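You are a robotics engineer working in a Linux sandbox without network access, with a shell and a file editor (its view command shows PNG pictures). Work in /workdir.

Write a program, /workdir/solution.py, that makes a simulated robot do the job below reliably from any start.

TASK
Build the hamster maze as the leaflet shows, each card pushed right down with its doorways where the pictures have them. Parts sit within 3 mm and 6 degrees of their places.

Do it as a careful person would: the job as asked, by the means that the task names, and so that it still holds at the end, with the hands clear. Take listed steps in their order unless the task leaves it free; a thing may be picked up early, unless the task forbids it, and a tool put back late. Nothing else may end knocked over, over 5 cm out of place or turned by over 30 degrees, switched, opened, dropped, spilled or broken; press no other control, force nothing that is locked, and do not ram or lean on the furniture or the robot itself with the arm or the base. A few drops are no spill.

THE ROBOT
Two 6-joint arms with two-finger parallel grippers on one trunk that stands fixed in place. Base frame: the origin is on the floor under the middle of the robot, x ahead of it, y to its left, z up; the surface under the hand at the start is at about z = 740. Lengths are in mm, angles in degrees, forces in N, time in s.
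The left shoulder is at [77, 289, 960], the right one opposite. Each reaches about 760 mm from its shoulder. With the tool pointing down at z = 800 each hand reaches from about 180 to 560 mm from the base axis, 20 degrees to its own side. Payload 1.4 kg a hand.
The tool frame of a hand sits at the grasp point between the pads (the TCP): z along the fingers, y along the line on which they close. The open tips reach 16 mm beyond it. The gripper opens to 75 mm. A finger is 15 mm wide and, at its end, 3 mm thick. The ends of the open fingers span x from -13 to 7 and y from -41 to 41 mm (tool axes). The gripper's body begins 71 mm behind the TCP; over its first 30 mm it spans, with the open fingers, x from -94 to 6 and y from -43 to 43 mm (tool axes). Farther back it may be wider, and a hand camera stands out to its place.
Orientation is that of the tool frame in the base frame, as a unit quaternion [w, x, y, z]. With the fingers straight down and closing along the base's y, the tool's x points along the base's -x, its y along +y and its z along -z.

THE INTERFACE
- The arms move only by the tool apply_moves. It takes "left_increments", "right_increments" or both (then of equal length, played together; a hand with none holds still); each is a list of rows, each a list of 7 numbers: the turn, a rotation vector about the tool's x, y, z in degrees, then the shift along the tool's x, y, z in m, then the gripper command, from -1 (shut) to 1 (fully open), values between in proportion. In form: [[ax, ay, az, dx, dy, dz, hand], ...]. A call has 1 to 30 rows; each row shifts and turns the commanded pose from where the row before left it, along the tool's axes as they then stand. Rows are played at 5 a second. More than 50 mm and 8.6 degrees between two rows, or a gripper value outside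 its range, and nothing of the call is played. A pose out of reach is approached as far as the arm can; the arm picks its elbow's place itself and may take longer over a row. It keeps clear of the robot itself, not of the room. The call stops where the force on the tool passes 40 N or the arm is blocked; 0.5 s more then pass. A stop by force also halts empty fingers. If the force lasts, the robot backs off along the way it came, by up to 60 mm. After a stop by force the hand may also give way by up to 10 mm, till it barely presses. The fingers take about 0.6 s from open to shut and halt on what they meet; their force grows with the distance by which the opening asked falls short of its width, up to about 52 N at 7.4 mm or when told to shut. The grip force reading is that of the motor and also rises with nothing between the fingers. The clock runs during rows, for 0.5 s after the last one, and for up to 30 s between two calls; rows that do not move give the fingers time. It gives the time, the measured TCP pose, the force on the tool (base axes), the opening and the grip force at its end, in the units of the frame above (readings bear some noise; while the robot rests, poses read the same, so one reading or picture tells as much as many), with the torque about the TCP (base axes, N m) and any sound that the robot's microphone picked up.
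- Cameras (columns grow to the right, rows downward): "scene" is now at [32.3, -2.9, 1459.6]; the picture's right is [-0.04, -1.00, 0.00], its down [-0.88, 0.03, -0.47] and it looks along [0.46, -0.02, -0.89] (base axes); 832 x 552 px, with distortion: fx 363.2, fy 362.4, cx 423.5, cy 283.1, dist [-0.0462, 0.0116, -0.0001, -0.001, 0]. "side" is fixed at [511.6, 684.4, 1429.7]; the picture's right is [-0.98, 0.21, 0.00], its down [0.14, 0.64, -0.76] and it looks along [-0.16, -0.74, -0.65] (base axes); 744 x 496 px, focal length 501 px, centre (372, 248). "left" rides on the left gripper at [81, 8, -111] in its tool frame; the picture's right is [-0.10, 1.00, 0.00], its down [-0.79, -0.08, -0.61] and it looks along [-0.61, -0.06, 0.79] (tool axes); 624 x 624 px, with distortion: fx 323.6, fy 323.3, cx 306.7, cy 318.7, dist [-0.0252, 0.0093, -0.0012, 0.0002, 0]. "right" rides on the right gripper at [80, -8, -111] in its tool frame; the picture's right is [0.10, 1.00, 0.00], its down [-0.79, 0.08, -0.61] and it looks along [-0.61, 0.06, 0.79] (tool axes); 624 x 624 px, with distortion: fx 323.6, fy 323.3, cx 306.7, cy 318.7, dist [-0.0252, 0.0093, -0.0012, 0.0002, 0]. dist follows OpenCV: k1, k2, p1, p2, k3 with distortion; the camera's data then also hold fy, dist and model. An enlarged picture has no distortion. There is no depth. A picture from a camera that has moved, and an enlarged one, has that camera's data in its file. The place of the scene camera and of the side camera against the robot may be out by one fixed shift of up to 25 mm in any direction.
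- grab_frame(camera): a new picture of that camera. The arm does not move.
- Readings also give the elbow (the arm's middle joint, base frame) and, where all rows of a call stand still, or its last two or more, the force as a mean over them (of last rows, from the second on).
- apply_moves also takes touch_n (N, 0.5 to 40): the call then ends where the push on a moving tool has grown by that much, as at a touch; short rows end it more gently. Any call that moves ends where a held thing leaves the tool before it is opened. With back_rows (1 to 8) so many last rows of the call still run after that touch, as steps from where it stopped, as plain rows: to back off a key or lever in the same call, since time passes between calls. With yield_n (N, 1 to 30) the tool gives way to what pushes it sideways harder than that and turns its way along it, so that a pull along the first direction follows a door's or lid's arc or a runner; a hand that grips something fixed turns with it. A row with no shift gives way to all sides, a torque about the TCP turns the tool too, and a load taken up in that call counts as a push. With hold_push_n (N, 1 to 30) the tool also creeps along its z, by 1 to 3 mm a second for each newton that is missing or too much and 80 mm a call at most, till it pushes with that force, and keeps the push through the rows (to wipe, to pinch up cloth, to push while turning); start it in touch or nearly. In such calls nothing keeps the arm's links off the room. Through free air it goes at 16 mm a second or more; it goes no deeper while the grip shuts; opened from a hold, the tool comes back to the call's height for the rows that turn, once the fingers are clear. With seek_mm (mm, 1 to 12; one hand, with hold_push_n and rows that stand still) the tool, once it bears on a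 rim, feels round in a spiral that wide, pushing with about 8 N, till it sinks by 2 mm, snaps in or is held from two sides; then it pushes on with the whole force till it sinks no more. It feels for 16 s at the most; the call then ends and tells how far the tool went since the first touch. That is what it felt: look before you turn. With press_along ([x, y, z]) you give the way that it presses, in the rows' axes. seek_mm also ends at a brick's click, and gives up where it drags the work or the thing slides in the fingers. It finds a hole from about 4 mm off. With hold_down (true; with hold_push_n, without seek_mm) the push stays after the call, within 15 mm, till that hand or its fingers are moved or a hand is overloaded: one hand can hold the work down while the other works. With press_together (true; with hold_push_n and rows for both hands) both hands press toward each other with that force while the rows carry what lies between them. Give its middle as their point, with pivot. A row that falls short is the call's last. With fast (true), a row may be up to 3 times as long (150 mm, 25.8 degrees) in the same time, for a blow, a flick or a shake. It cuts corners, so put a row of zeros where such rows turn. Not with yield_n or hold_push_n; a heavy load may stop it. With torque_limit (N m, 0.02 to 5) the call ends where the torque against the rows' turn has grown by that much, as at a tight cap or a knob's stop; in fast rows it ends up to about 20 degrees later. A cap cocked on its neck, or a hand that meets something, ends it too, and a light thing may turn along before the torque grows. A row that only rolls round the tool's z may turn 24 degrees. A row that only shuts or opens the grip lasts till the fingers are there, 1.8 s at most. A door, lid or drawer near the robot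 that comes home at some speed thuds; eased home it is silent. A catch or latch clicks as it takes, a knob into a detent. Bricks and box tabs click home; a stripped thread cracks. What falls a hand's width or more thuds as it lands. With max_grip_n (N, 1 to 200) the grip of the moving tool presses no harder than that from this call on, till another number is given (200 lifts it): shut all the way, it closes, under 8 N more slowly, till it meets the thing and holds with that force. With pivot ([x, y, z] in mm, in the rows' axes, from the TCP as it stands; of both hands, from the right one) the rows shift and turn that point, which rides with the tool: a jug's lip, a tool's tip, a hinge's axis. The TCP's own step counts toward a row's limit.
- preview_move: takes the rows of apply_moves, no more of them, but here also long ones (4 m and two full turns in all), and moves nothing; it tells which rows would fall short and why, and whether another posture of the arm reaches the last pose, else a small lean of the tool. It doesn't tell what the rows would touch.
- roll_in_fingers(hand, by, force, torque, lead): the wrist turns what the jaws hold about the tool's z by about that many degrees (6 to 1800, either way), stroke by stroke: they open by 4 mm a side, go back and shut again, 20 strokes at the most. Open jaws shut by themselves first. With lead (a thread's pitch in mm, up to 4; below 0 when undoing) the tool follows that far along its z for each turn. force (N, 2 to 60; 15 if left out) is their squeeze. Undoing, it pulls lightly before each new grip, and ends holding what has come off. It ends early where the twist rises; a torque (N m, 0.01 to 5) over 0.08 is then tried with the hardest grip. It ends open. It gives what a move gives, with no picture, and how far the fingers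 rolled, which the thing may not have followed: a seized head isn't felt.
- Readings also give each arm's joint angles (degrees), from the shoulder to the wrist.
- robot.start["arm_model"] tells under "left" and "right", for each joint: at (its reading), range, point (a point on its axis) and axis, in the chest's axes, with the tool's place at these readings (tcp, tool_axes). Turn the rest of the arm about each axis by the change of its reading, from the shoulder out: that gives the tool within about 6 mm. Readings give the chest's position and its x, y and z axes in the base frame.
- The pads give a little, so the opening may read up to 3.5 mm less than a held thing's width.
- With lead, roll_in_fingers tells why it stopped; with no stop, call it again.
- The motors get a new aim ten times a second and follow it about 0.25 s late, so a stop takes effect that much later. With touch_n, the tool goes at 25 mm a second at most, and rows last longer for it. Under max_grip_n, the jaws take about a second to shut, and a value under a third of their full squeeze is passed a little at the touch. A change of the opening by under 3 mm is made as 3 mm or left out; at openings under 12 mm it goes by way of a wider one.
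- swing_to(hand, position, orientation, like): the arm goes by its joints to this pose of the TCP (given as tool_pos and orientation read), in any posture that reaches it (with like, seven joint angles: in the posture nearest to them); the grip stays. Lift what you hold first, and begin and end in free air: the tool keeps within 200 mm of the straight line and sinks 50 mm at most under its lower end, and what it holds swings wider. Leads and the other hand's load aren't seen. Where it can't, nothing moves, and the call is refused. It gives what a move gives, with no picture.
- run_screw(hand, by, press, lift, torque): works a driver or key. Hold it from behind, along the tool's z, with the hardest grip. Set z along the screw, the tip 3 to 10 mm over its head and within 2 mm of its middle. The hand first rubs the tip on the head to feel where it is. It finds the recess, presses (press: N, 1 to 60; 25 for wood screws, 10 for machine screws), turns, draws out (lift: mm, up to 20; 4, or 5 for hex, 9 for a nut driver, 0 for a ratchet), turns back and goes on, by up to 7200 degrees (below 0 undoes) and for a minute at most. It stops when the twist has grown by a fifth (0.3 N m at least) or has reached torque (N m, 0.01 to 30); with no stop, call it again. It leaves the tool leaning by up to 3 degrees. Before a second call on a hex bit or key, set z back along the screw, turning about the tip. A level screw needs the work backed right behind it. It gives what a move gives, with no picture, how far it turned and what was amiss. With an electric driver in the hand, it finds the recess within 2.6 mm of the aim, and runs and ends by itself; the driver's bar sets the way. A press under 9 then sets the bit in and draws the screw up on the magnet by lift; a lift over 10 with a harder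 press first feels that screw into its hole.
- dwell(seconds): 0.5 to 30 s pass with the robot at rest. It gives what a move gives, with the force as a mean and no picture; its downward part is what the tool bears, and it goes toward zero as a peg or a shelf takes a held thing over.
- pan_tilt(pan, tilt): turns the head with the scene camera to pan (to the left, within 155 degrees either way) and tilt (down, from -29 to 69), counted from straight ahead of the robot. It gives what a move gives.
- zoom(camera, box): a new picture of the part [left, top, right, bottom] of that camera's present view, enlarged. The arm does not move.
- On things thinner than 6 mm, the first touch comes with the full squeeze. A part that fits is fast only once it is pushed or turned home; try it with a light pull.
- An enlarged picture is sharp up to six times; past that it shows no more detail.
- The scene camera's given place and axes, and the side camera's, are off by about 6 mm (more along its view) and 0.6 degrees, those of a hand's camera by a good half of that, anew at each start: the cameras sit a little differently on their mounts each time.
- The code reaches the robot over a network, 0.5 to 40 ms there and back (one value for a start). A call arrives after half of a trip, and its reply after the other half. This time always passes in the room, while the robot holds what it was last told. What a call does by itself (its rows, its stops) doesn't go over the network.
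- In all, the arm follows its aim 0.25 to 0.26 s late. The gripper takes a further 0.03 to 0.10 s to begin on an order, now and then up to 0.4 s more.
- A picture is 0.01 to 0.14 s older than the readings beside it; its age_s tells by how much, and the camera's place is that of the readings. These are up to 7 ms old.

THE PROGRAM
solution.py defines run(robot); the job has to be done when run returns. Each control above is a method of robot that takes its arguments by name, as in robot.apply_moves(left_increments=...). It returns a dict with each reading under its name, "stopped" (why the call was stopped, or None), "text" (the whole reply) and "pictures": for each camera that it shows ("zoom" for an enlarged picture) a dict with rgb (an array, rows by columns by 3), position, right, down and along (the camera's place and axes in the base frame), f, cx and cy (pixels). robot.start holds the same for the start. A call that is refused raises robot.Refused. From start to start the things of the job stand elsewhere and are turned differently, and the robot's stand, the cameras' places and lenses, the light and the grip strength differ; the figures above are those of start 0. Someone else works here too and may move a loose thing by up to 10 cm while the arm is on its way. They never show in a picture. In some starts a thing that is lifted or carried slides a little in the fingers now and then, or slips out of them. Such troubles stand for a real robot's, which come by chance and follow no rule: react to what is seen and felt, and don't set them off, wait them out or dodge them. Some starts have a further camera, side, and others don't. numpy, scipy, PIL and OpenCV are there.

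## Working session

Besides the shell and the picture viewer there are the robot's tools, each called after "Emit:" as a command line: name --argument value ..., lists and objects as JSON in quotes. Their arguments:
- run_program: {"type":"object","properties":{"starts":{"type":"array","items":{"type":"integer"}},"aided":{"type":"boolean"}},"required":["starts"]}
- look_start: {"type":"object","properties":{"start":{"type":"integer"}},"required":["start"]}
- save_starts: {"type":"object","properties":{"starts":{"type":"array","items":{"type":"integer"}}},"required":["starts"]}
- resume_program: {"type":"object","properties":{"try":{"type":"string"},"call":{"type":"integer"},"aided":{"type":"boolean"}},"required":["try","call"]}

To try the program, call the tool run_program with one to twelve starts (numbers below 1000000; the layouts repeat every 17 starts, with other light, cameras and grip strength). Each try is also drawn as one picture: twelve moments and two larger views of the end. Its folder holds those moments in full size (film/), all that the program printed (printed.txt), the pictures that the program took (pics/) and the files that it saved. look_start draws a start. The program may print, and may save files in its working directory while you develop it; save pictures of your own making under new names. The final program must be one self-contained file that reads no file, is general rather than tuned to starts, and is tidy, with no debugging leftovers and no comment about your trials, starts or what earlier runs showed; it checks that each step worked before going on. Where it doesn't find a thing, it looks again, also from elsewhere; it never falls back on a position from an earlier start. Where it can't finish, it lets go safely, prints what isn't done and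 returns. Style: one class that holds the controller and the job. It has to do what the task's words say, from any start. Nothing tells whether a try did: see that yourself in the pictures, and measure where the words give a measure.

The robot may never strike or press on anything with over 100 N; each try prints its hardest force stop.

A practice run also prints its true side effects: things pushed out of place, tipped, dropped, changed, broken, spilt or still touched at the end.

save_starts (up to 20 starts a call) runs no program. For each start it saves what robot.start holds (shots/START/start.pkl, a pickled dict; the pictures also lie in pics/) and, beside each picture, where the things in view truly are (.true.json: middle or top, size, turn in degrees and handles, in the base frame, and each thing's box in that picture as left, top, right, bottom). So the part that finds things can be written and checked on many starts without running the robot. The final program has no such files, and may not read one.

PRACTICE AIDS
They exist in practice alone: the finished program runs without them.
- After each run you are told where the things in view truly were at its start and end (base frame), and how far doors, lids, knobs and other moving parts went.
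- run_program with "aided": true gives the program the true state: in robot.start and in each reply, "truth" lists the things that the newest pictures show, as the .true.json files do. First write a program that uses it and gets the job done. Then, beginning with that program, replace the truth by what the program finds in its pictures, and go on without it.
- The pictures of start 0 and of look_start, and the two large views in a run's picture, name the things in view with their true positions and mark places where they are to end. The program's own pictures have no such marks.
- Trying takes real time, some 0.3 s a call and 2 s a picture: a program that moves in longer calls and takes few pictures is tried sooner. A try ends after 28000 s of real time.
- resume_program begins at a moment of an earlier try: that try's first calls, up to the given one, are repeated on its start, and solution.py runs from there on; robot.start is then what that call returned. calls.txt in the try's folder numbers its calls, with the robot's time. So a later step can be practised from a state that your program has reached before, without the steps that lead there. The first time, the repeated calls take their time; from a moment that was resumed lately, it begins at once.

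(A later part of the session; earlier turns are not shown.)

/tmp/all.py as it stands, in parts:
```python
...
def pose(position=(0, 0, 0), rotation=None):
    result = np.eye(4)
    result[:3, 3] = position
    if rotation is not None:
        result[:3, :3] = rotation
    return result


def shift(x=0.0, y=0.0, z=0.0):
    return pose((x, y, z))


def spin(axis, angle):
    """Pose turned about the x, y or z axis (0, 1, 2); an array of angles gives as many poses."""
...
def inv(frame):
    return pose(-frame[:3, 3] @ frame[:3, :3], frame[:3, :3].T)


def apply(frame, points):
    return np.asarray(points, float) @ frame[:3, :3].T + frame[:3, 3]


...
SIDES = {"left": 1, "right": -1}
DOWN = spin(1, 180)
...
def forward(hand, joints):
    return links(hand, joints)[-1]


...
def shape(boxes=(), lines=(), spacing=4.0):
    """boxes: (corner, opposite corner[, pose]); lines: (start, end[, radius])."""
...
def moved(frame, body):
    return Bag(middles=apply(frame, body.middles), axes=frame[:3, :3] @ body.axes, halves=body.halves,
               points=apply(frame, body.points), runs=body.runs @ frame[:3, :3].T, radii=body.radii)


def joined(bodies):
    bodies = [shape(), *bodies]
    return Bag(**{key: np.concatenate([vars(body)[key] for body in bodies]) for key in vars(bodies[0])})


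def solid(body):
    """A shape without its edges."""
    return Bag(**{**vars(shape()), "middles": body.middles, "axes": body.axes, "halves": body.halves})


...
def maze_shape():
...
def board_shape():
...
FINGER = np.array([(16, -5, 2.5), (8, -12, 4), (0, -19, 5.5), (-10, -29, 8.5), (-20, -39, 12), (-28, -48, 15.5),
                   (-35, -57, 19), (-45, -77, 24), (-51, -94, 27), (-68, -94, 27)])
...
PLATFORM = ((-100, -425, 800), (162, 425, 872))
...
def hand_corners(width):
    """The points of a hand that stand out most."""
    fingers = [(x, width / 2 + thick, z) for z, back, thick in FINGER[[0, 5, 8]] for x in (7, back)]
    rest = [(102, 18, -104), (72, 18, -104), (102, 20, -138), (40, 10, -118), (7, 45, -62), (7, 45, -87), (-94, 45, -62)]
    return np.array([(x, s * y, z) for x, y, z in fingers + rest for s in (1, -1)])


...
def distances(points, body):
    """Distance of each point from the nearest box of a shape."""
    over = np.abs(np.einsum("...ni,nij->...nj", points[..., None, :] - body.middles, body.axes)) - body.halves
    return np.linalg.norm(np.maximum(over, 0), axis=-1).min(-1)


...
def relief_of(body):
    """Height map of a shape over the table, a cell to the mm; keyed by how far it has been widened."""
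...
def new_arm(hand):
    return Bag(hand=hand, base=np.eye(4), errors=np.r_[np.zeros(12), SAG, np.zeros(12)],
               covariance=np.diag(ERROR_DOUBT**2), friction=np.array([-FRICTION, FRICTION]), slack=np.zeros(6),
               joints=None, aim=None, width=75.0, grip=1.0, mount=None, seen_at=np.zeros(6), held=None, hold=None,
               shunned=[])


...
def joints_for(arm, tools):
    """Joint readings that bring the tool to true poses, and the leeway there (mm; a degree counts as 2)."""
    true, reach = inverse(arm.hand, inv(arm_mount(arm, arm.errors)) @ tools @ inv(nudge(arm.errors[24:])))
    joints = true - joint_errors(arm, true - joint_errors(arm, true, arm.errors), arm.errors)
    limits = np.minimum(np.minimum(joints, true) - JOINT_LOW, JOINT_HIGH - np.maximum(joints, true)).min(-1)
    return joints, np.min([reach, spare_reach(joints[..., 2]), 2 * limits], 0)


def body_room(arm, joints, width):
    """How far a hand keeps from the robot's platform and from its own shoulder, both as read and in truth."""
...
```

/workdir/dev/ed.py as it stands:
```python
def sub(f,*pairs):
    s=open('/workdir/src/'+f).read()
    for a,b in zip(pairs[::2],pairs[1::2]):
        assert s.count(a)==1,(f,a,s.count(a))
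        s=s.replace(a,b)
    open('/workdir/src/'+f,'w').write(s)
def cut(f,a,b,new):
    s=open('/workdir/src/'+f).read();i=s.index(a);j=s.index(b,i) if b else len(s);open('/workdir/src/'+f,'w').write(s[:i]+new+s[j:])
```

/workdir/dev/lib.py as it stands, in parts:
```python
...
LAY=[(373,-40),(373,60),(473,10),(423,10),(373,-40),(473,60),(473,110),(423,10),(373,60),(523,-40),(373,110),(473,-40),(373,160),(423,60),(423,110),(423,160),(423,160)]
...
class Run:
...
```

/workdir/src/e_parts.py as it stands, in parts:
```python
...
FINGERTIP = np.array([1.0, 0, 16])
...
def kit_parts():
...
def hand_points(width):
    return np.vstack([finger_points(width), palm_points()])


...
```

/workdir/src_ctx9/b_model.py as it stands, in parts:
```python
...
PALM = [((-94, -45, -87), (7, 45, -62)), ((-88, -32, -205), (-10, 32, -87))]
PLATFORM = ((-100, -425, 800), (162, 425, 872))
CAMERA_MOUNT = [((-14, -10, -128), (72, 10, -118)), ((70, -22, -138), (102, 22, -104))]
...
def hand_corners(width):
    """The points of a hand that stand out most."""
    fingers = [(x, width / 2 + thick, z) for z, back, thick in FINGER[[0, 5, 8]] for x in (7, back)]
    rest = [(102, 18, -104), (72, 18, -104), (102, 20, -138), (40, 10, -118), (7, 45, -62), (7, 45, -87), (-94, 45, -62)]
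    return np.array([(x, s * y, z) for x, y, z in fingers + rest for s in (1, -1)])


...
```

Emit:
run_program --starts '[51,76,35,38]' --aided true

```text
start 51: the program ran to its end; ended at 1182 s after 613 calls; force stops 0; side effects: none; picture: runs/033_start51/film.png
truly, at the start (base frame, mm): striped hurdle middle [537.0, 96.0, 746.0], turned 92.0 degrees; striped hurdle middle [277.0, 370.0, 749.0], turned 44.0 degrees; purple treat cup middle [517.0, 13.0, 768.0], turned -5.0 degrees; blue maze card middle [388.0, 150.0, 785.0], turned 0.0 degrees; yellow maze card middle [388.0, 212.0, 785.0], turned 0.0 degrees; pink maze card middle [408.0, -272.0, 785.0], turned 0.0 degrees; white maze card middle [408.0, -324.0, 785.0], turned 0.0 degrees; orange maze card middle [408.0, -220.0, 785.0], turned 0.0 degrees; green start gate middle [448.0, -385.0, 795.0], turned -90.0 degrees; red goal gate middle [373.0, -385.0, 795.0], turned -90.0 degrees; black maze flag middle [473.0, 287.0, 814.0], turned -90.0 degrees; maze base middle [373.0, -40.0, 788.0], turned -90.0 degrees; hamster maze kit board middle [373.0, -40.0, 758.0], turned -90.0 degrees; hamster maze leaflet middle [672.0, 28.0, 873.0], turned -86.0 degrees
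truly, at the end (base frame, mm): striped hurdle middle [374.0, 54.0, 772.0], turned -90.0 degrees; striped hurdle middle [373.0, -133.0, 772.0], turned 90.0 degrees; purple treat cup middle [434.0, -133.0, 774.0], turned -150.0 degrees; blue maze card middle [342.0, -40.0, 791.0], turned -90.0 degrees; yellow maze card middle [404.0, -40.0, 791.0], turned -90.0 degrees; pink maze card middle [373.0, 22.0, 791.0], turned 0.0 degrees; white maze card middle [373.0, -39.0, 791.0], turned 0.0 degrees; orange maze card middle [372.0, -102.0, 791.0], turned 0.0 degrees; green start gate middle [275.0, 54.0, 801.0], turned -90.0 degrees; red goal gate middle [472.0, -133.0, 801.0], turned -90.0 degrees; black maze flag middle [478.0, -89.0, 820.0], turned -89.0 degrees; mini soy flask middle [751.0, 165.0, 1435.0], turned -90.0 degrees
The maze is built.
real 1650 cpu 320 {'apply_moves': 967, 'grab_frame': 139, 'pan_tilt': 25, 'dwell': 13, 'zoom': 61, 'swing_to': 110}

start 76: the program ran to its end; ended at 718 s after 323 calls; force stops 0; side effects: none; picture: runs/033_start76/film.png
truly, at the start (base frame, mm): striped hurdle middle [391.0, 406.0, 766.0], turned -110.0 degrees; striped hurdle middle [205.0, 143.0, 746.0], turned 64.0 degrees; purple treat cup middle [206.0, 304.0, 755.0], turned -91.0 degrees; blue maze card middle [388.0, 250.0, 785.0], turned 0.0 degrees; yellow maze card middle [388.0, 312.0, 785.0], turned 0.0 degrees; pink maze card middle [408.0, -172.0, 785.0], turned 0.0 degrees; white maze card middle [408.0, -224.0, 785.0], turned 0.0 degrees; orange maze card middle [408.0, -120.0, 785.0], turned 0.0 degrees; green start gate middle [448.0, -285.0, 795.0], turned -90.0 degrees; red goal gate middle [373.0, -285.0,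 795.0], turned -90.0 degrees; black maze flag middle [473.0, 387.0, 814.0], turned -90.0 degrees; maze base middle [373.0, 60.0, 788.0], turned -90.0 degrees; hamster maze kit board middle [373.0, 60.0, 758.0], turned -90.0 degrees
truly, at the end (base frame, mm): striped hurdle middle [374.0, -34.0, 772.0], turned 90.0 degrees; striped hurdle middle [187.0, 150.0, 746.0], turned 73.0 degrees; purple treat cup middle [434.0, -33.0, 774.0], turned 43.0 degrees; blue maze card middle [388.0, 250.0, 785.0], turned 0.0 degrees; yellow maze card middle [388.0, 312.0, 785.0], turned 0.0 degrees; pink maze card middle [408.0, -172.0, 785.0], turned 0.0 degrees; white maze card middle [408.0, -224.0, 785.0], turned 0.0 degrees; orange maze card middle [408.0, -120.0, 785.0], turned 0.0 degrees; green start gate middle [448.0, -285.0, 795.0], turned -90.0 degrees; red goal gate middle [373.0, -285.0, 795.0], turned -90.0 degrees; black maze flag middle [473.0, 387.0, 814.0], turned -90.0 degrees; maze base middle [373.0, 60.0, 788.0], turned -90.0 degrees; hamster maze kit board middle [373.0, 60.0, 758.0], turned -90.0 degrees
ABORT too many setbacks
real 929 cpu 251 {'apply_moves': 479, 'grab_frame': 75, 'pan_tilt': 10, 'dwell': 6, 'zoom': 49, 'swing_to': 41}

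start 35: the program ran to its end; ended at 966 s after 580 calls; force stops 0; side effects: none; picture: runs/033_start35/film.png
truly, at the start (base frame, mm): striped hurdle middle [361.0, 447.0, 766.0], turned -127.0 degrees; striped hurdle middle [499.0, 442.0, 766.0], turned 37.0 degrees; purple treat cup middle [424.0, 406.0, 768.0], turned 125.0 degrees; blue maze card middle [388.0, 250.0, 785.0], turned 0.0 degrees; yellow maze card middle [388.0, 312.0, 785.0], turned 0.0 degrees; pink maze card middle [408.0, -172.0, 785.0], turned 0.0 degrees; white maze card middle [408.0, -224.0, 785.0], turned 0.0 degrees; orange maze card middle [408.0, -120.0, 785.0], turned 0.0 degrees; green start gate middle [448.0, -285.0, 795.0], turned -90.0 degrees; red goal gate middle [373.0, -285.0, 795.0], turned -90.0 degrees; black maze flag middle [473.0, 386.0, 814.0], turned -90.0 degrees; maze base middle [373.0, 60.0, 788.0], turned -90.0 degrees; hamster maze kit board middle [373.0, 60.0, 758.0], turned -90.0 degrees
truly, at the end (base frame, mm): striped hurdle middle [373.0, -32.0, 772.0], turned 90.0 degrees; striped hurdle middle [373.0, 154.0, 772.0], turned -90.0 degrees; purple treat cup middle [437.0, -33.0, 774.0], turned 121.0 degrees; blue maze card middle [342.0, 60.0, 791.0], turned -90.0 degrees; yellow maze card middle [404.0, 60.0, 791.0], turned -90.0 degrees; pink maze card middle [373.0, 122.0, 791.0], turned 0.0 degrees; white maze card middle [373.0, 60.0, 791.0], turned 0.0 degrees; orange maze card middle [373.0, -2.0, 791.0], turned 0.0 degrees; green start gate middle [275.0, 153.0, 801.0], turned -90.0 degrees; red goal gate middle [472.0, -33.0, 801.0], turned -90.0 degrees; black maze flag middle [479.0, 10.0, 820.0],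 turned -90.0 degrees
The maze is built.
real 1393 cpu 167 {'apply_moves': 912, 'grab_frame': 121, 'pan_tilt': 21, 'dwell': 17, 'zoom': 42, 'swing_to': 93}

start 38: the program ran to its end; ended at 958 s after 536 calls; force stops 0; side effects: none; picture: runs/033_start38/film.png
truly, at the start (base frame, mm): striped hurdle middle [275.0, 342.0, 766.0], turned 81.0 degrees; striped hurdle middle [416.0, 337.0, 766.0], turned -152.0 degrees; purple treat cup middle [372.0, 273.0, 768.0], turned 89.0 degrees; blue maze card middle [388.0, 150.0, 785.0], turned 0.0 degrees; yellow maze card middle [388.0, 212.0, 785.0], turned 0.0 degrees; pink maze card middle [408.0, -272.0, 785.0], turned 0.0 degrees; white maze card middle [408.0, -324.0, 785.0], turned 0.0 degrees; orange maze card middle [408.0, -220.0, 785.0], turned 0.0 degrees; green start gate middle [448.0, -385.0, 795.0], turned -90.0 degrees; red goal gate middle [373.0, -385.0, 795.0], turned -90.0 degrees; black maze flag middle [473.0, 286.0, 814.0], turned -90.0 degrees; maze base middle [373.0, -40.0, 788.0], turned -90.0 degrees; hamster maze kit board middle [373.0, -40.0, 758.0], turned -90.0 degrees; hamster maze leaflet middle [655.0, 40.0, 873.0], turned -93.0 degrees
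truly, at the end (base frame, mm): striped hurdle middle [374.0, -133.0, 772.0], turned -90.0 degrees; striped hurdle middle [373.0, 54.0, 772.0], turned 91.0 degrees; purple treat cup middle [436.0, -133.0, 774.0], turned 106.0 degrees; blue maze card middle [342.0, -40.0, 791.0], turned -90.0 degrees; yellow maze card middle [404.0, -40.0, 791.0], turned -90.0 degrees; pink maze card middle [373.0, 23.0, 791.0], turned 0.0 degrees; white maze card middle [373.0, -39.0, 791.0], turned 0.0 degrees; orange maze card middle [373.0, -102.0, 791.0], turned 0.0 degrees; green start gate middle [275.0, 53.0, 801.0], turned -90.0 degrees; red goal gate middle [472.0, -133.0, 801.0], turned -90.0 degrees; black maze flag middle [478.0, -88.0, 820.0], turned -90.0 degrees
The maze is built.
real 1367 cpu 175 {'apply_moves': 860, 'grab_frame': 131, 'pan_tilt': 35, 'dwell': 21, 'zoom': 44, 'swing_to': 80}
```

```bash
cd /workdir; cat S; cat Q; ./Q 76; ./L 76 | sed -n '/PICK.*hurdle/,$p' | grep -v ' look \| route ' | tail -50 | cut -c1-220
```

```text
#!/bin/bash
# short log
./L $1 | grep -v "route\|look \|sighting\|mount\|overview\|leaflet\| kit \|gripped\|SHORT" | sed 's/the force on the tool passed its limit at//; s/(the readings are.*//' | cut -c1-${2:-170}
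#!/bin/bash
# one line per move
./L $1 | awk '$2=="PICK"{printf "\n%s %s %s %s",$1,$3,$4,($4=="left"||$4=="right")?$5:$5" "$6} $2=="CAUGHT"{printf " C@%s",$1} $2=="IN"{printf " IN%s",($NF=="True")?"":"(high)"} $2=="set"{printf " set"} $2=="pressed"{printf " p%s",$3} $2=="placed"{printf " %s %s",$3,$4} $2=="SETBACK"||$1=="STOPPED"||$1=="SOUND"||$2=="SHORT"||$2=="REFUSED"{printf "\n   !! %s\n",substr($0,1,150)} /SLID/{printf " SLID@%s",$1} END{print ""}'

25 purple cup left 27.4 set set set
59 purple cup left 8.3 SLID@76 set set
95 purple cup right 2.9 IN True 0.85
142 right hurdle left 3.5 set
178 right hurdle right 2.0 C@218 IN True 0.76
243 left hurdle left 47.8
   !! STOPPED 263 stopped in row 4 (left hand): the held thing left the tool; the commanded pose is now the measured one

   !! SOUND 263 ['stopped in row 4 (left hand): the held thing left the tool; the commanded pose is now the measured one']

   !!  263 SHORT left stopped in row 4 (left hand): the held thing left the tool; the commanded pose is now the measured one []

   !!  264 SETBACK the left hurdle has slipped out of the fingers

269 left hurdle right 41.0
   !!  273 SHORT right None ["right hand out of reach, approached as far as the arm can: row 6 (row 6: the arm would meet the robot's body; short by 12.0 mm

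   !!  287 SETBACK the fingers have missed the left hurdle

300 left hurdle right 39.3
   !!  323 SETBACK the fingers have missed the left hurdle

 222 TRUE held minus est [0.81 -0.72 0.45] tilt 0 est 0.42
 222 hover [-0.51 -0.1 2.66 -0.52 -0.07 2.44] 6.07
 223 down [-0.95 0.33 1.58 0.41 0.45 0.04]
 224 down [-0.31 -0.21 -0.43 0.14 0.16 -0.05]
 224 IN right hurdle True
 230 TRUE striped hurdle [1. -94. 15.] yaw 90.0 tilt 0 foot 6.0
 231 examine right hurdle [0. -93. 15.] 0.99 112 0.94 [0.52 -93.73 15.] [-0. -0. 1.] [(1.18, 0), (0.83, 180), (0.7, 174), (0.62, 38)]
 231 study [1.18 0.83 0.7 0.62]
 231 placed True 0.76
 236 examine left hurdle [-167.59 82.68 -11.] 0.27 40 0.19 [-156.43 90.36 -8.] [0. -0. -1.] [(0.26, 180), (0.24, 0), (0.24, 144), (0.14, 90)]
 237 examine left hurdle [-162. 95. 9.] 0.52 73 0.21 [-161.41 108.87 -7.68] [-0.44 0.11 0.89] [(0.21, 27), (0.19, 152), (0.12, 31), (0.12, 153)]
 243 examine left hurdle [-167.59 82.68 -11.] 0.82 115 0.9 [-167.93 82.74 -11.] [-0.9 0.43 -0.] [(1.01, 90), (0.85, 90), (0.77, 126), (0.61, 49)]
 243 study [1.01 0.85 0.77 0.61]
 243 PICK left hurdle left 47.8 width 18 gape 13.36 (6, -24, 0) [-0.24 -0.26 -0.93] [-170.63 72.31 6.57]
 250 follow 0.88 135 0.88 [0.43 -0. 0.]
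 254 follow 0.8 125 0.92 [0.04 0. 0.]
 259 follow 0.87 135 0.88 [-0.15 0. -0.]
 259 at grasp [-0.01 0.01 0.86 0.02 -0.04 0.06]
 260 width 18.1
 261 TRUE striped hurdle [-172. 85. -11.] yaw 70.0 tilt 91 foot -17.0
 262 gripped 0.25 34 [0.46 0.24 -0.05 0.13 -0.48 -1.58] [0.24 0.4 0.36 0.69 1.89 0.53] [-0.14 0. -0.02 0.04 -0.54 -1.57]
 262 gripped 0.55 71 [1.35 1.48 -0.07 -2.27 -6.21 -4.19] [0.18 0.32 0.32 0.49 1.19 0.37] [-0.79 6.07 1.11 8.31 0.4 -18.16]
 262 gripped 0.61 78 [2.12 1.07 -0.23 0.98 1.7 2.89] [0.16 0.32 0.31 0.43 0.89 0.38] [-0.49 5.26 0.72 5.82 -0.13 -20.83]
STOPPED 263 stopped in row 4 (left hand): the held thing left the tool; the commanded pose is now the measured one
SOUND 263 ['stopped in row 4 (left hand): the held thing left the tool; the commanded pose is now the measured one']
 263 SHORT left stopped in row 4 (left hand): the held thing left the tool; the commanded pose is now the measured one []
 264 SETBACK the left hurdle has slipped out of the fingers
 268 TRUE striped hurdle [-175. 85. -11.] yaw 71.0 tilt 90 foot -17.0
 269 examine left hurdle [-173.32 86.1 0.29] 0.78 110 1.0 [-174.73 85.53 -11.] [-0.94 0.33 0.] [(1.0, 90), (0.84, 134), (0.82, 45), (0.79, 90)]
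 269 study [1. 0.84 0.82 0.79]
 269 PICK left hurdle right 41.0 width 18 gape 8.27 (-18, 0, -4) [-0.19 0.41 -0.89] [-170.51 82.62 7.36]
 273 SHORT right None ["right hand out of reach, approached as far as the arm can: row 6 (row 6: the arm would meet the robot's body; short by 12.0 mm and 0.0 degrees)"]
 277 follow 0.85 137 0.93 [-1.33 0. -0.]
 281 follow 0.84 129 0.79 [1.39 0. 0.]
 285 follow 0.82 128 0.22 [-0.3 0. -0.]
 285 at grasp [-0.16 0.89 -0.6 -0.01 -0.02 0.11]
 286 width 0.0
 287 SETBACK the fingers have missed the left hurdle
 293 TRUE striped hurdle [-181. 88. -11.] yaw 73.0 tilt 90 foot -17.0
 294 examine left hurdle [-174.67 85.25 -11.] 0.26 40 0.0 [-162.12 72.65 -8.] [0. 0. -1.] [(0.2, 180), (0.1, 90), (0.1, 0), (0.09, 90)]
 299 TRUE striped hurdle [1. -94. 15.] yaw 90.0 tilt 0 foot 6.0
 300 examine left hurdle [-174.67 85.25 -11.] 0.89 143 0.78 [-180.85 87.56 -11.] [-0.96 0.3 0.] [(1.06, 90), (0.87, 90), (0.67, 45), (0.53, 135)]
 300 study [1.06 0.87 0.67 0.53]
 300 PICK left hurdle right 39.3 width 18 gape 12 (-18, 0, -4) [-0.25 0.25 -0.94] [-175.58 87.87 7.32]
 304 follow 0.84 135 0.93 [-0.73 0. 0.]
 311 follow 0.85 131 0.94 [0.34 0. -0.]
 315 follow 0.79 127 0.45 [0.38 0. 0.]
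 321 at grasp [-0.85 0.1 0.3 0.16 -0.04 -0.06]
 322 width 0.0
 323 SETBACK the fingers have missed the left hurdle
```

```bash
cd /workdir; cat dev/v.py; python3 dev/v.py 76 242 243 258 262; ls runs/033_start76/film
```

```text
# usage: v.py start n1 n2 ... : overlays of looks at those call numbers
import sys;A=sys.argv[1:]
exec(open('/workdir/dev/lib.py').read())
run=sorted(glob.glob('/workdir/runs/*_start'+A[0]))[-1] if not A[0].startswith('runs') else A[0]
K,T=pickle.load(open(run+'/log.pkl','rb'));fs=sorted(f for f in glob.glob(run+'/pics/*.png') if '/000_' not in f);parts=kit_parts();ims=[]
for a in A[1:]:
    n,*z=a.split(':');k=min(K,key=lambda k:abs(k['n']-int(n)));v=make_view(loadpic(fs[k['pic']-1]));v.camera=k['camera'];zoom=float(z[0]) if z else 1
    if len(z)>1: im=cv2.resize(v.rgb[:,:,::-1].astype(np.uint8),None,fx=zoom,fy=zoom,interpolation=cv2.INTER_CUBIC)
    else:
      im=overlay(v,joined([maze_shape(),board_shape()]),np.eye(4),k=zoom,col=(255,255,0))
      for i,(p,P) in enumerate(zip(parts,k['poses'])):
        if i==k['held']: P=k['tool']@k['hold']
        if P is not None and (p.loose or i==k['held']): overlay(v,p.shape,P,im,(0,255,0),zoom)
    c=np.clip((project(v,apply(k['tool'],[0,0,12]))*zoom).astype(int),312,np.array(im.shape[1::-1])-312);im=im[c[1]-312:c[1]+312,c[0]-312:c[0]+312].copy()
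    cv2.putText(im,str(k['n']),(5,25),0,.8,(0,0,255),2);ims.append(im)
sheet(ims,min(3,len(ims)),w=520 if len(ims)>2 else None)
00_0s.png
01_20s.png
02_42s.png
03_75s.png
04_131s.png
05_188s.png
06_240s.png
07_312s.png
08_394s.png
09_442s.png
10_562s.png
11_718s.png
```

View /tmp/a.png

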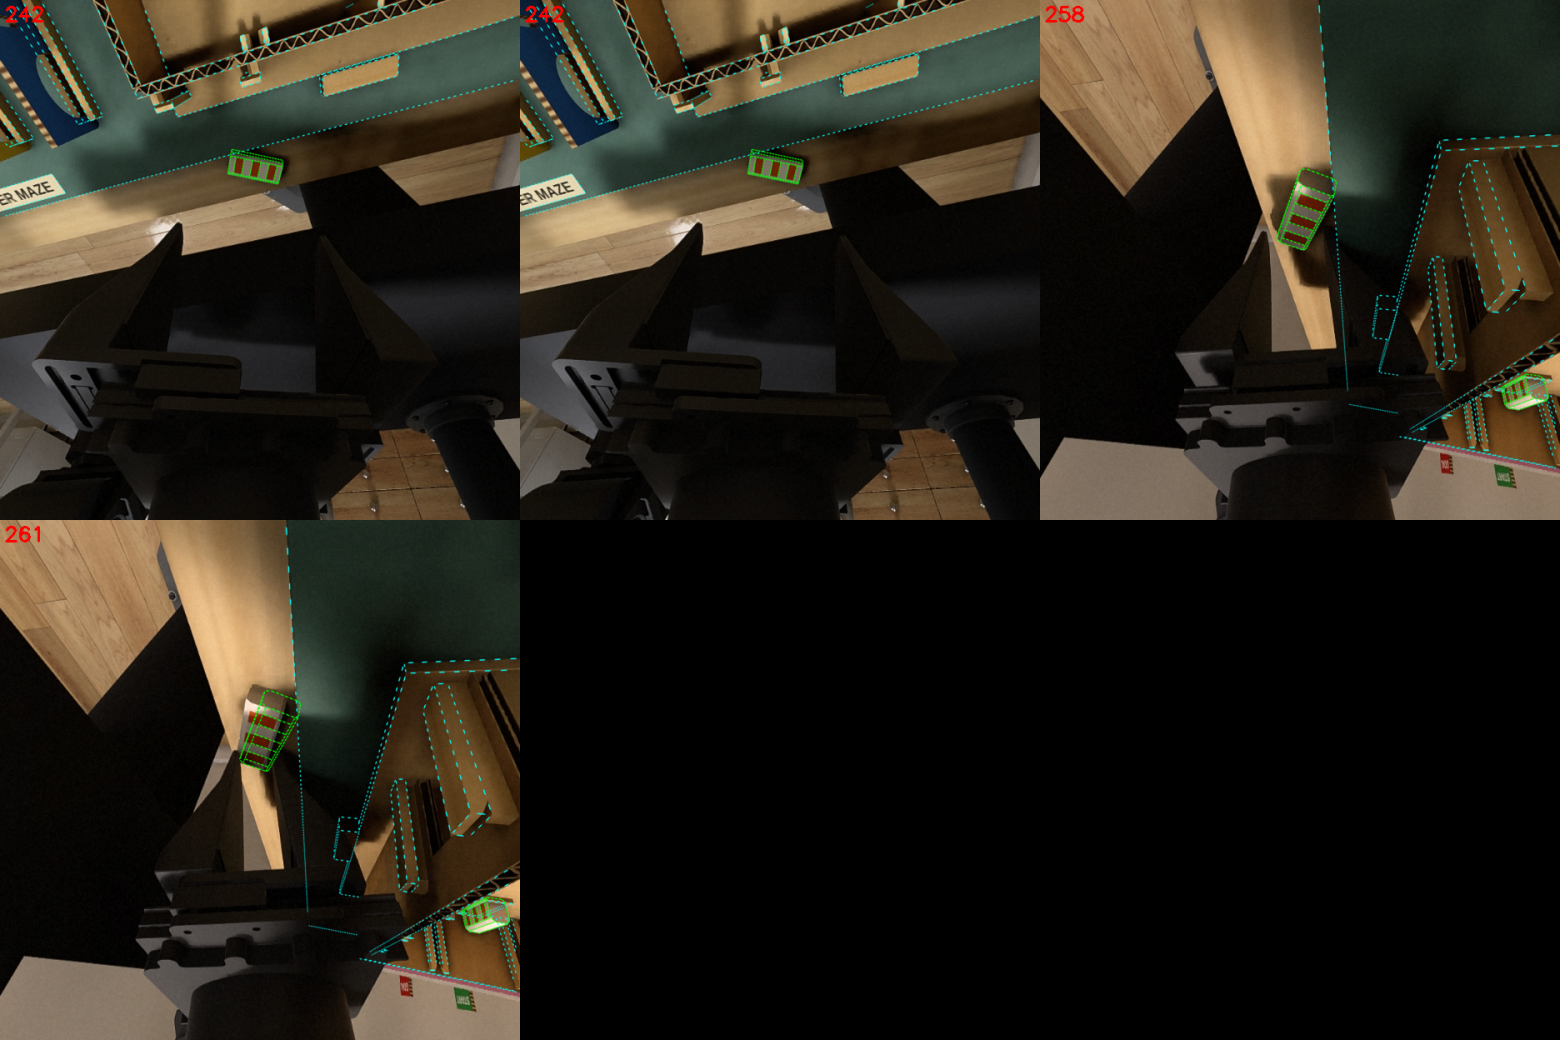

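```bash
cd /workdir; cat > dev/t59.py <<'E'
exec(open('/workdir/dev/lib.py').read())
R=Run('76');k=[k for k in R.K if k['n']<=243][-1];parts=kit_parts()
k2=[k for k in R.K if k['n']<=250][-1];P=k2['poses'][2];print(P)
arms=[new_arm(h) for h in SIDES]
for a in arms:
    a.base=inv(shift(*LAY[8],757))
    if len(sys.argv)>1: a.errors=[q for q in R.K if q['hand']==a.hand][-1]['errors']
body=solid(joined([maze_shape(),board_shape()]+[moved(p.home,p.shape) for p in parts[3:]]))
rel=relief_of(body);rng=np.random.default_rng(0)
mid=apply(P,[0,0,9]);F=pose(mid)@spin(2,np.degrees(np.arctan2(P[1,0],P[0,0])))
faces=[np.array([(x,s*9,z) for x in np.arange(-22,22.1,2) for z in np.arange(-4,4.1,1)]) for s in(1,-1)]
skin=np.array([(x,y,z) for x in np.arange(-22,22.1,1) for y in(-9,9) for z in(-5,0,5)])
def inside(p): return np.minimum(np.minimum(16-p[...,2],7-p[...,0]),p[...,0]-np.interp(p[...,2],FINGER[::-1,0],FINGER[::-1,1]))
def ev(a,q):
    x,reach,lean,roll,yaw,flip=q
    T=spin(2,180*flip)@shift(x,0,-reach)@spin(2,yaw)@spin(0,roll)@spin(1,lean)@DOWN@pose(-FINGERTIP)
    bite=min(inside(apply(inv(T),f)).max() for f in faces)
    s=apply(inv(T),skin);s=s[inside(s)>-1.5]
    if not len(s): return -99,None
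    lo,hi=s[:,1].min(),s[:,1].max();T=F@T@shift(0,(lo+hi)/2,0);w=hi-lo+4
    j,lee=joints_for(a,np.array([T,shift(z=25)@T]));room=body_room(a,j,w).min()
    pts=apply(T,hand_points(w));d=distances(pts,near);fin=pts[:,2].min()+17
    palm=d[hand_points(w)[:,2]<-30].min();tip=d[hand_points(w)[:,2]>=-30].min()
    return min(bite-2,(lee.min()-4)/3,(room-2)/2,palm/1.5,tip,fin+.5,(32-abs(yaw))/5)-.02*abs(yaw)-.02*abs(roll),np.array([bite,lee.min(),room,palm,tip,fin,w])
ok=np.linalg.norm(np.maximum(np.abs(body.middles-mid)-np.abs(np.einsum('nij,nj->ni',np.abs(body.axes),body.halves)),0),axis=1)<170
near=Bag(middles=body.middles[ok],axes=body.axes[ok],halves=body.halves[ok])
for a in arms:
  for flip in(0,1):
    sc=np.array([10,2,20,10,15,0]);pop=[np.array([0,1,0,0,0,flip])+sc*rng.normal(size=6) for _ in range(500)]
    for it in range(9):
        r=sorted(((ev(a,q),tuple(q)) for q in pop),key=lambda r:-r[0][0])[:12]
        pop=[np.array(q) for _,q in r]+[np.array(q)+sc*.4*.7**it*rng.normal(size=6) for _,q in r for _ in range(12)]
    print(a.hand,flip,'score %.2f'%r[0][0][0],'bite lee room palm tip table w',r[0][0][1],'x reach lean roll yaw',np.array(r[0][1])[:5],flush=True)
E
python3 dev/t59.py > /tmp/o1 & python3 dev/t59.py e > /tmp/o2; wait; cat /tmp/o1; tail -4 /tmp/o2
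```

```text
[[   0.43    0.     -0.9  -159.81]
 [   0.9    -0.      0.43   78.85]
 [   0.     -1.     -0.    -11.  ]
 [   0.      0.      0.      1.  ]]
left 0 score -0.00 bite lee room palm tip table w [10.03 53.01 20.05  0.    0.    0.67 22.02] x reach lean roll yaw [ 6.82  2.32 30.06 -0.01  0.05]
left 1 score -0.00 bite lee room palm tip table w [ 5.53 25.38  3.93  0.    0.    1.92 22.01] x reach lean roll yaw [ -7.23  -0.44 -48.85   0.03   0.01]
right 0 score 0.74 bite lee room palm tip table w [ 3.47 80.88  4.88  2.28  1.25  0.72 26.19] x reach lean roll yaw [-11.21   1.12 -12.4   12.32  11.48]
right 1 score -2.99 bite lee room palm tip table w [ 2.85 -1.85  0.   46.36  4.88  1.27 41.75] x reach lean roll yaw [  1.58  -1.3   28.47   9.09 -41.87]
left 0 score 1.82 bite lee room palm tip table w [ 4.14 11.07  6.62  5.93  2.1   2.89 24.42] x reach lean roll yaw [-15.22   1.09  -5.2    6.45   7.7 ]
left 1 score 1.81 bite lee room palm tip table w [ 4.37 49.64  6.93 18.87  3.05  1.82 26.67] x reach lean roll yaw [ 20.32   0.11 -25.71  -5.17  20.21]
right 0 score 3.28 bite lee room palm tip table w [ 5.59 28.12  9.17  6.31  3.7   3.05 24.72] x reach lean roll yaw [-21.57   1.85   2.52   3.27  10.33]
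right 1 score -3.57 bite lee room palm tip table w [ 7.43 -3.87  0.   37.68  0.66  2.68 47.99] x reach lean roll yaw [ -6.6   -0.72  36.07  -0.98 -45.22]
```

```bash
cd /workdir; cat > dev/t59.py <<'E'
exec(open('/workdir/dev/lib.py').read())
R=Run('76');parts=kit_parts()
k2=[k for k in R.K if k['n']<=250][-1];P=k2['poses'][2]
arms=[new_arm(h) for h in SIDES]
for a in arms: a.base=inv(shift(*LAY[8],757))
body=solid(joined([maze_shape(),board_shape()]+[moved(p.home,p.shape) for p in parts[3:]]))
rng=np.random.default_rng(0);LONG=int(sys.argv[1]);HX,HY=(9,22) if LONG else (22,9)
mid=apply(P,[0,0,9]);F=pose(mid)@spin(2,np.degrees(np.arctan2(P[1,0],P[0,0]))+90*LONG)
faces=[np.array([(x,s*HY,z) for x in np.arange(-HX,HX+.1,2) for z in np.arange(-4-2*LONG,4.1+2*LONG,1)]) for s in(1,-1)]
skin=np.array([(x,y,z) for x in np.arange(-HX,HX+.1,1) for y in(-HY,HY) for z in(-5,0,5)])
def inside(p): return np.minimum(np.minimum(16-p[...,2],7-p[...,0]),p[...,0]-np.interp(p[...,2],FINGER[::-1,0],FINGER[::-1,1]))
def sd(points, body):
    over = np.abs(np.einsum("...ni,nij->...nj", points[..., None, :] - body.middles, body.axes)) - body.halves
    return (np.linalg.norm(np.maximum(over, 0), axis=-1)+np.minimum(over.max(-1),0)).min(-1)
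ok=np.linalg.norm(np.maximum(np.abs(body.middles-mid)-np.abs(np.einsum('nij,nj->ni',np.abs(body.axes),body.halves)),0),axis=1)<200
near=Bag(middles=body.middles[ok],axes=body.axes[ok],halves=body.halves[ok].copy());near.middles[:,2]-=100;near.halves[:,2]+=100
from functools import lru_cache
hp=lru_cache(None)(hand_points)
plat=shape([PLATFORM])
def ev(a,q):
    x,reach,lean,roll,yaw,flip=q
    T=spin(2,180*flip)@shift(x,0,-reach)@spin(2,yaw)@spin(0,roll)@spin(1,lean)@DOWN@pose(-FINGERTIP)
    bite=min(inside(apply(inv(T),f)).max() for f in faces)
    s=apply(inv(T),skin);s=s[inside(s)>-1.5]
    if not len(s): return -99,None
    lo,hi=s[:,1].min(),s[:,1].max();T=F@T@shift(0,(lo+hi)/2,0);w=round(hi-lo+5)
    j,lee=joints_for(a,np.array([T,shift(z=25)@T]));room=body_room(a,j,w).min()
    if room<=0: room=sd(apply(shift(*LAY[8],757)@T,hand_corners(w)),plat).min()
    pts=apply(T,hp(w));d=sd(pts,near);fin=pts[:,2].min()+17
    palm=d[hp(w)[:,2]<-30].min();tip=d[hp(w)[:,2]>=-30].min()
    return min(bite-2,(lee.min()-4)/3,(room-2)/2,palm/1.5,tip,fin+.5,(32-abs(yaw))/5)-.02*abs(yaw)-.02*abs(roll),np.array([bite,lee.min(),room,palm,tip,fin,w])
for a in arms:
  for flip in(0,1):
    sc=np.array([HX/2,2,20,10,15,0]);pop=[np.array([0,1,0,0,0,flip])+sc*rng.normal(size=6) for _ in range(500)]
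    for it in range(14):
        r=sorted(((ev(a,q),tuple(q)) for q in pop),key=lambda r:-r[0][0])[:12]
        pop=[np.array(q) for _,q in r]+[np.array(q)+sc*.5*.8**it*rng.normal(size=6) for _,q in r for _ in range(12)]
    print(LONG,a.hand,flip,'score %.2f'%r[0][0][0],'bite lee room palm tip table w',r[0][0][1],'x reach lean roll yaw',np.array(r[0][1])[:5],flush=True)
E
python3 dev/t59.py 0 > /tmp/o1 & python3 dev/t59.py 1 > /tmp/o2; wait; cat /tmp/o1 /tmp/o2
```

```text
0 left 0 score 1.06 bite lee room palm tip table w [ 3.5   9.98  5.07  2.43  1.61  1.66 26.  ] x reach lean roll yaw [-19.02   1.27  -0.82  11.19  11.02]
0 left 1 score 1.56 bite lee room palm tip table w [ 3.81 76.14  5.81 19.81  1.85  1.38 25.  ] x reach lean roll yaw [  5.31  -0.36  20.86 -12.14   0.35]
0 right 0 score 1.12 bite lee room palm tip table w [ 3.65 38.85  5.45  2.69  1.73  1.16 27.  ] x reach lean roll yaw [-19.54   1.49  -1.48  11.34  15.08]
0 right 1 score -3.11 bite lee room palm tip table w [ 2.67 -2.66 -2.   39.76 14.81  1.3  34.  ] x reach lean roll yaw [ 16.91   2.86  15.     0.73 -43.17]
1 left 0 score 2.18 bite lee room palm tip table w [ 7.17 11.84  7.33 42.05  3.66  4.14 53.  ] x reach lean roll yaw [-6.04 -0.93 24.   -0.76 19.11]
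1 left 1 score -0.25 bite lee room palm tip table w [ 2.1  78.18  1.91 -0.28  0.26  8.65 49.  ] x reach lean roll yaw [-6.33 -3.67  4.03 -1.32 -1.78]
1 right 0 score 3.56 bite lee room palm tip table w [ 8.06 63.23  9.78 38.31  4.09  3.48 52.  ] x reach lean roll yaw [-2.39  0.53 18.15  0.26 12.88]
1 right 1 score -0.21 bite lee room palm tip table w [ 1.96 50.22  2.79 -0.25  0.01  9.63 49.  ] x reach lean roll yaw [-6.   -4.26  4.01 -0.46 -1.77]
```

```bash
cd /workdir; cat > /tmp/d.py <<'E'
import sys;sys.argv=['',1]
s=open('/workdir/dev/t59.py').read();exec(s[:s.index('for a in arms:\n  for flip')])
x,reach,lean,roll,yaw,flip=-2.39,0.53,18.15,0.26,12.88,0
T=F@spin(2,180*flip)@shift(x,0,-reach)@spin(2,yaw)@spin(0,roll)@spin(1,lean)@DOWN@pose(-FINGERTIP)
print(T);print(apply(shift(*LAY[8],757)@T,hand_corners(52)))
j=joints_for(arms[1],T)[0];print(j,forward('right',j))
E
python3 /tmp/d.py
```

```text
[[   0.93   -0.22    0.3  -171.55]
 [  -0.21   -0.98   -0.07   83.08]
 [   0.31    0.     -0.95    3.36]
 [   0.      0.      0.      1.  ]]
[[206.5  112.66 747.47]
 [219.08 168.26 747.21]
 [195.38 115.16 743.73]
 [207.95 170.76 743.47]
 [190.31 103.19 789.34]
 [208.62 184.15 788.96]
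 [139.32 114.64 772.21]
 [157.62 195.6  771.83]
 [180.81  93.65 811.25]
 [204.19 197.04 810.76]
 [ 87.16 114.68 779.78]
 [110.55 218.07 779.3 ]
 [260.55 111.87 891.04]
 [268.49 146.98 890.88]
 [232.74 118.12 881.7 ]
 [240.68 153.23 881.53]
 [249.81 112.4  923.36]
 [258.64 151.41 923.18]
 [200.59 133.61 885.  ]
 [205.01 153.11 884.9 ]
 [179.24 102.26 821.66]
 [199.09 190.04 821.25]
 [171.67 104.08 845.42]
 [191.52 191.86 845.01]
 [ 85.6  123.29 790.2 ]
 [105.45 211.07 789.79]]
[ 83.82  58.55  72.11  51.08 108.05 -83.1 ] [[  0.93  -0.22   0.3  201.84]
 [ -0.21  -0.98  -0.06 145.56]
 [  0.31  -0.01  -0.95 765.33]
 [  0.     0.     0.     1.  ]]
```

```bash
cd /workdir; cat > /tmp/e.py <<'E'
exec(open('dev/ed.py').read())
sub('b_model.py',"PLATFORM = ((-100, -425, 800), (162, 425, 872))","PLATFORM = ((-100, -425, 700), (162, 425, 872))",
"(7, 45, -62), (7, 45, -87), (-94, 45, -62)]","]\n    rest += [(x, 45, z) for x in (7, -18, -43, -68, -94) for z in (-62, -87)]")
sub('b_model.py',"(40, 10, -118), ]","(40, 10, -118)]")
E
python3 /tmp/e.py; grep -n PLATFORM src/*; python3 dev/t59.py 0 > /tmp/o1 & python3 dev/t59.py 1 > /tmp/o2; wait; cat /tmp/o1 /tmp/o2
```

```text
src/b_model.py:163:PLATFORM = ((-100, -425, 700), (162, 425, 872))
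src/d_arm.py:61:    platform, shoulder = (np.linalg.norm(points - points.clip(*box), axis=-1) for box in (PLATFORM, column))
src/g_see.py:20:        bodies = [moved(self.arms[0].base, shape([PLATFORM]))]
0 left 0 score 1.06 bite lee room palm tip table w [ 3.5   9.98  5.07  2.43  1.61  1.66 26.  ] x reach lean roll yaw [-19.02   1.27  -0.82  11.19  11.02]
0 left 1 score 1.10 bite lee room palm tip table w [ 3.66 39.58  5.41  9.49  1.74  1.22 28.  ] x reach lean roll yaw [ 21.01  -1.17 -35.63  -8.22  19.8 ]
0 right 0 score 1.12 bite lee room palm tip table w [ 3.65 38.85  5.45  2.69  1.73  1.16 27.  ] x reach lean roll yaw [-19.54   1.49  -1.48  11.34  15.08]
0 right 1 score -6.03 bite lee room palm tip table w [-2.49 -9.44 25.04 -2.21  0.21  8.2  14.  ] x reach lean roll yaw [-32.38   0.42   7.78 -18.57  54.8 ]
1 left 0 score -4.14 bite lee room palm tip table w [-1.02 -4.46 -3.96  4.02 -2.98 -3.15  7.  ] x reach lean roll yaw [ -1.78  -1.98 -27.18 -19.95  35.62]
1 left 1 score -0.25 bite lee room palm tip table w [ 2.1  78.18  1.91 -0.28  0.26  8.65 49.  ] x reach lean roll yaw [-6.33 -3.67  4.03 -1.32 -1.78]
1 right 0 score 0.31 bite lee room palm tip table w [ 6.56  6.08  3.63  1.06  0.85  1.53 52.  ] x reach lean roll yaw [  3.78   0.13 -40.15   1.04  18.04]
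1 right 1 score -0.21 bite lee room palm tip table w [ 1.96 50.22  2.79 -0.25  0.01  9.63 49.  ] x reach lean roll yaw [-6.   -4.26  4.01 -0.46 -1.77]
```

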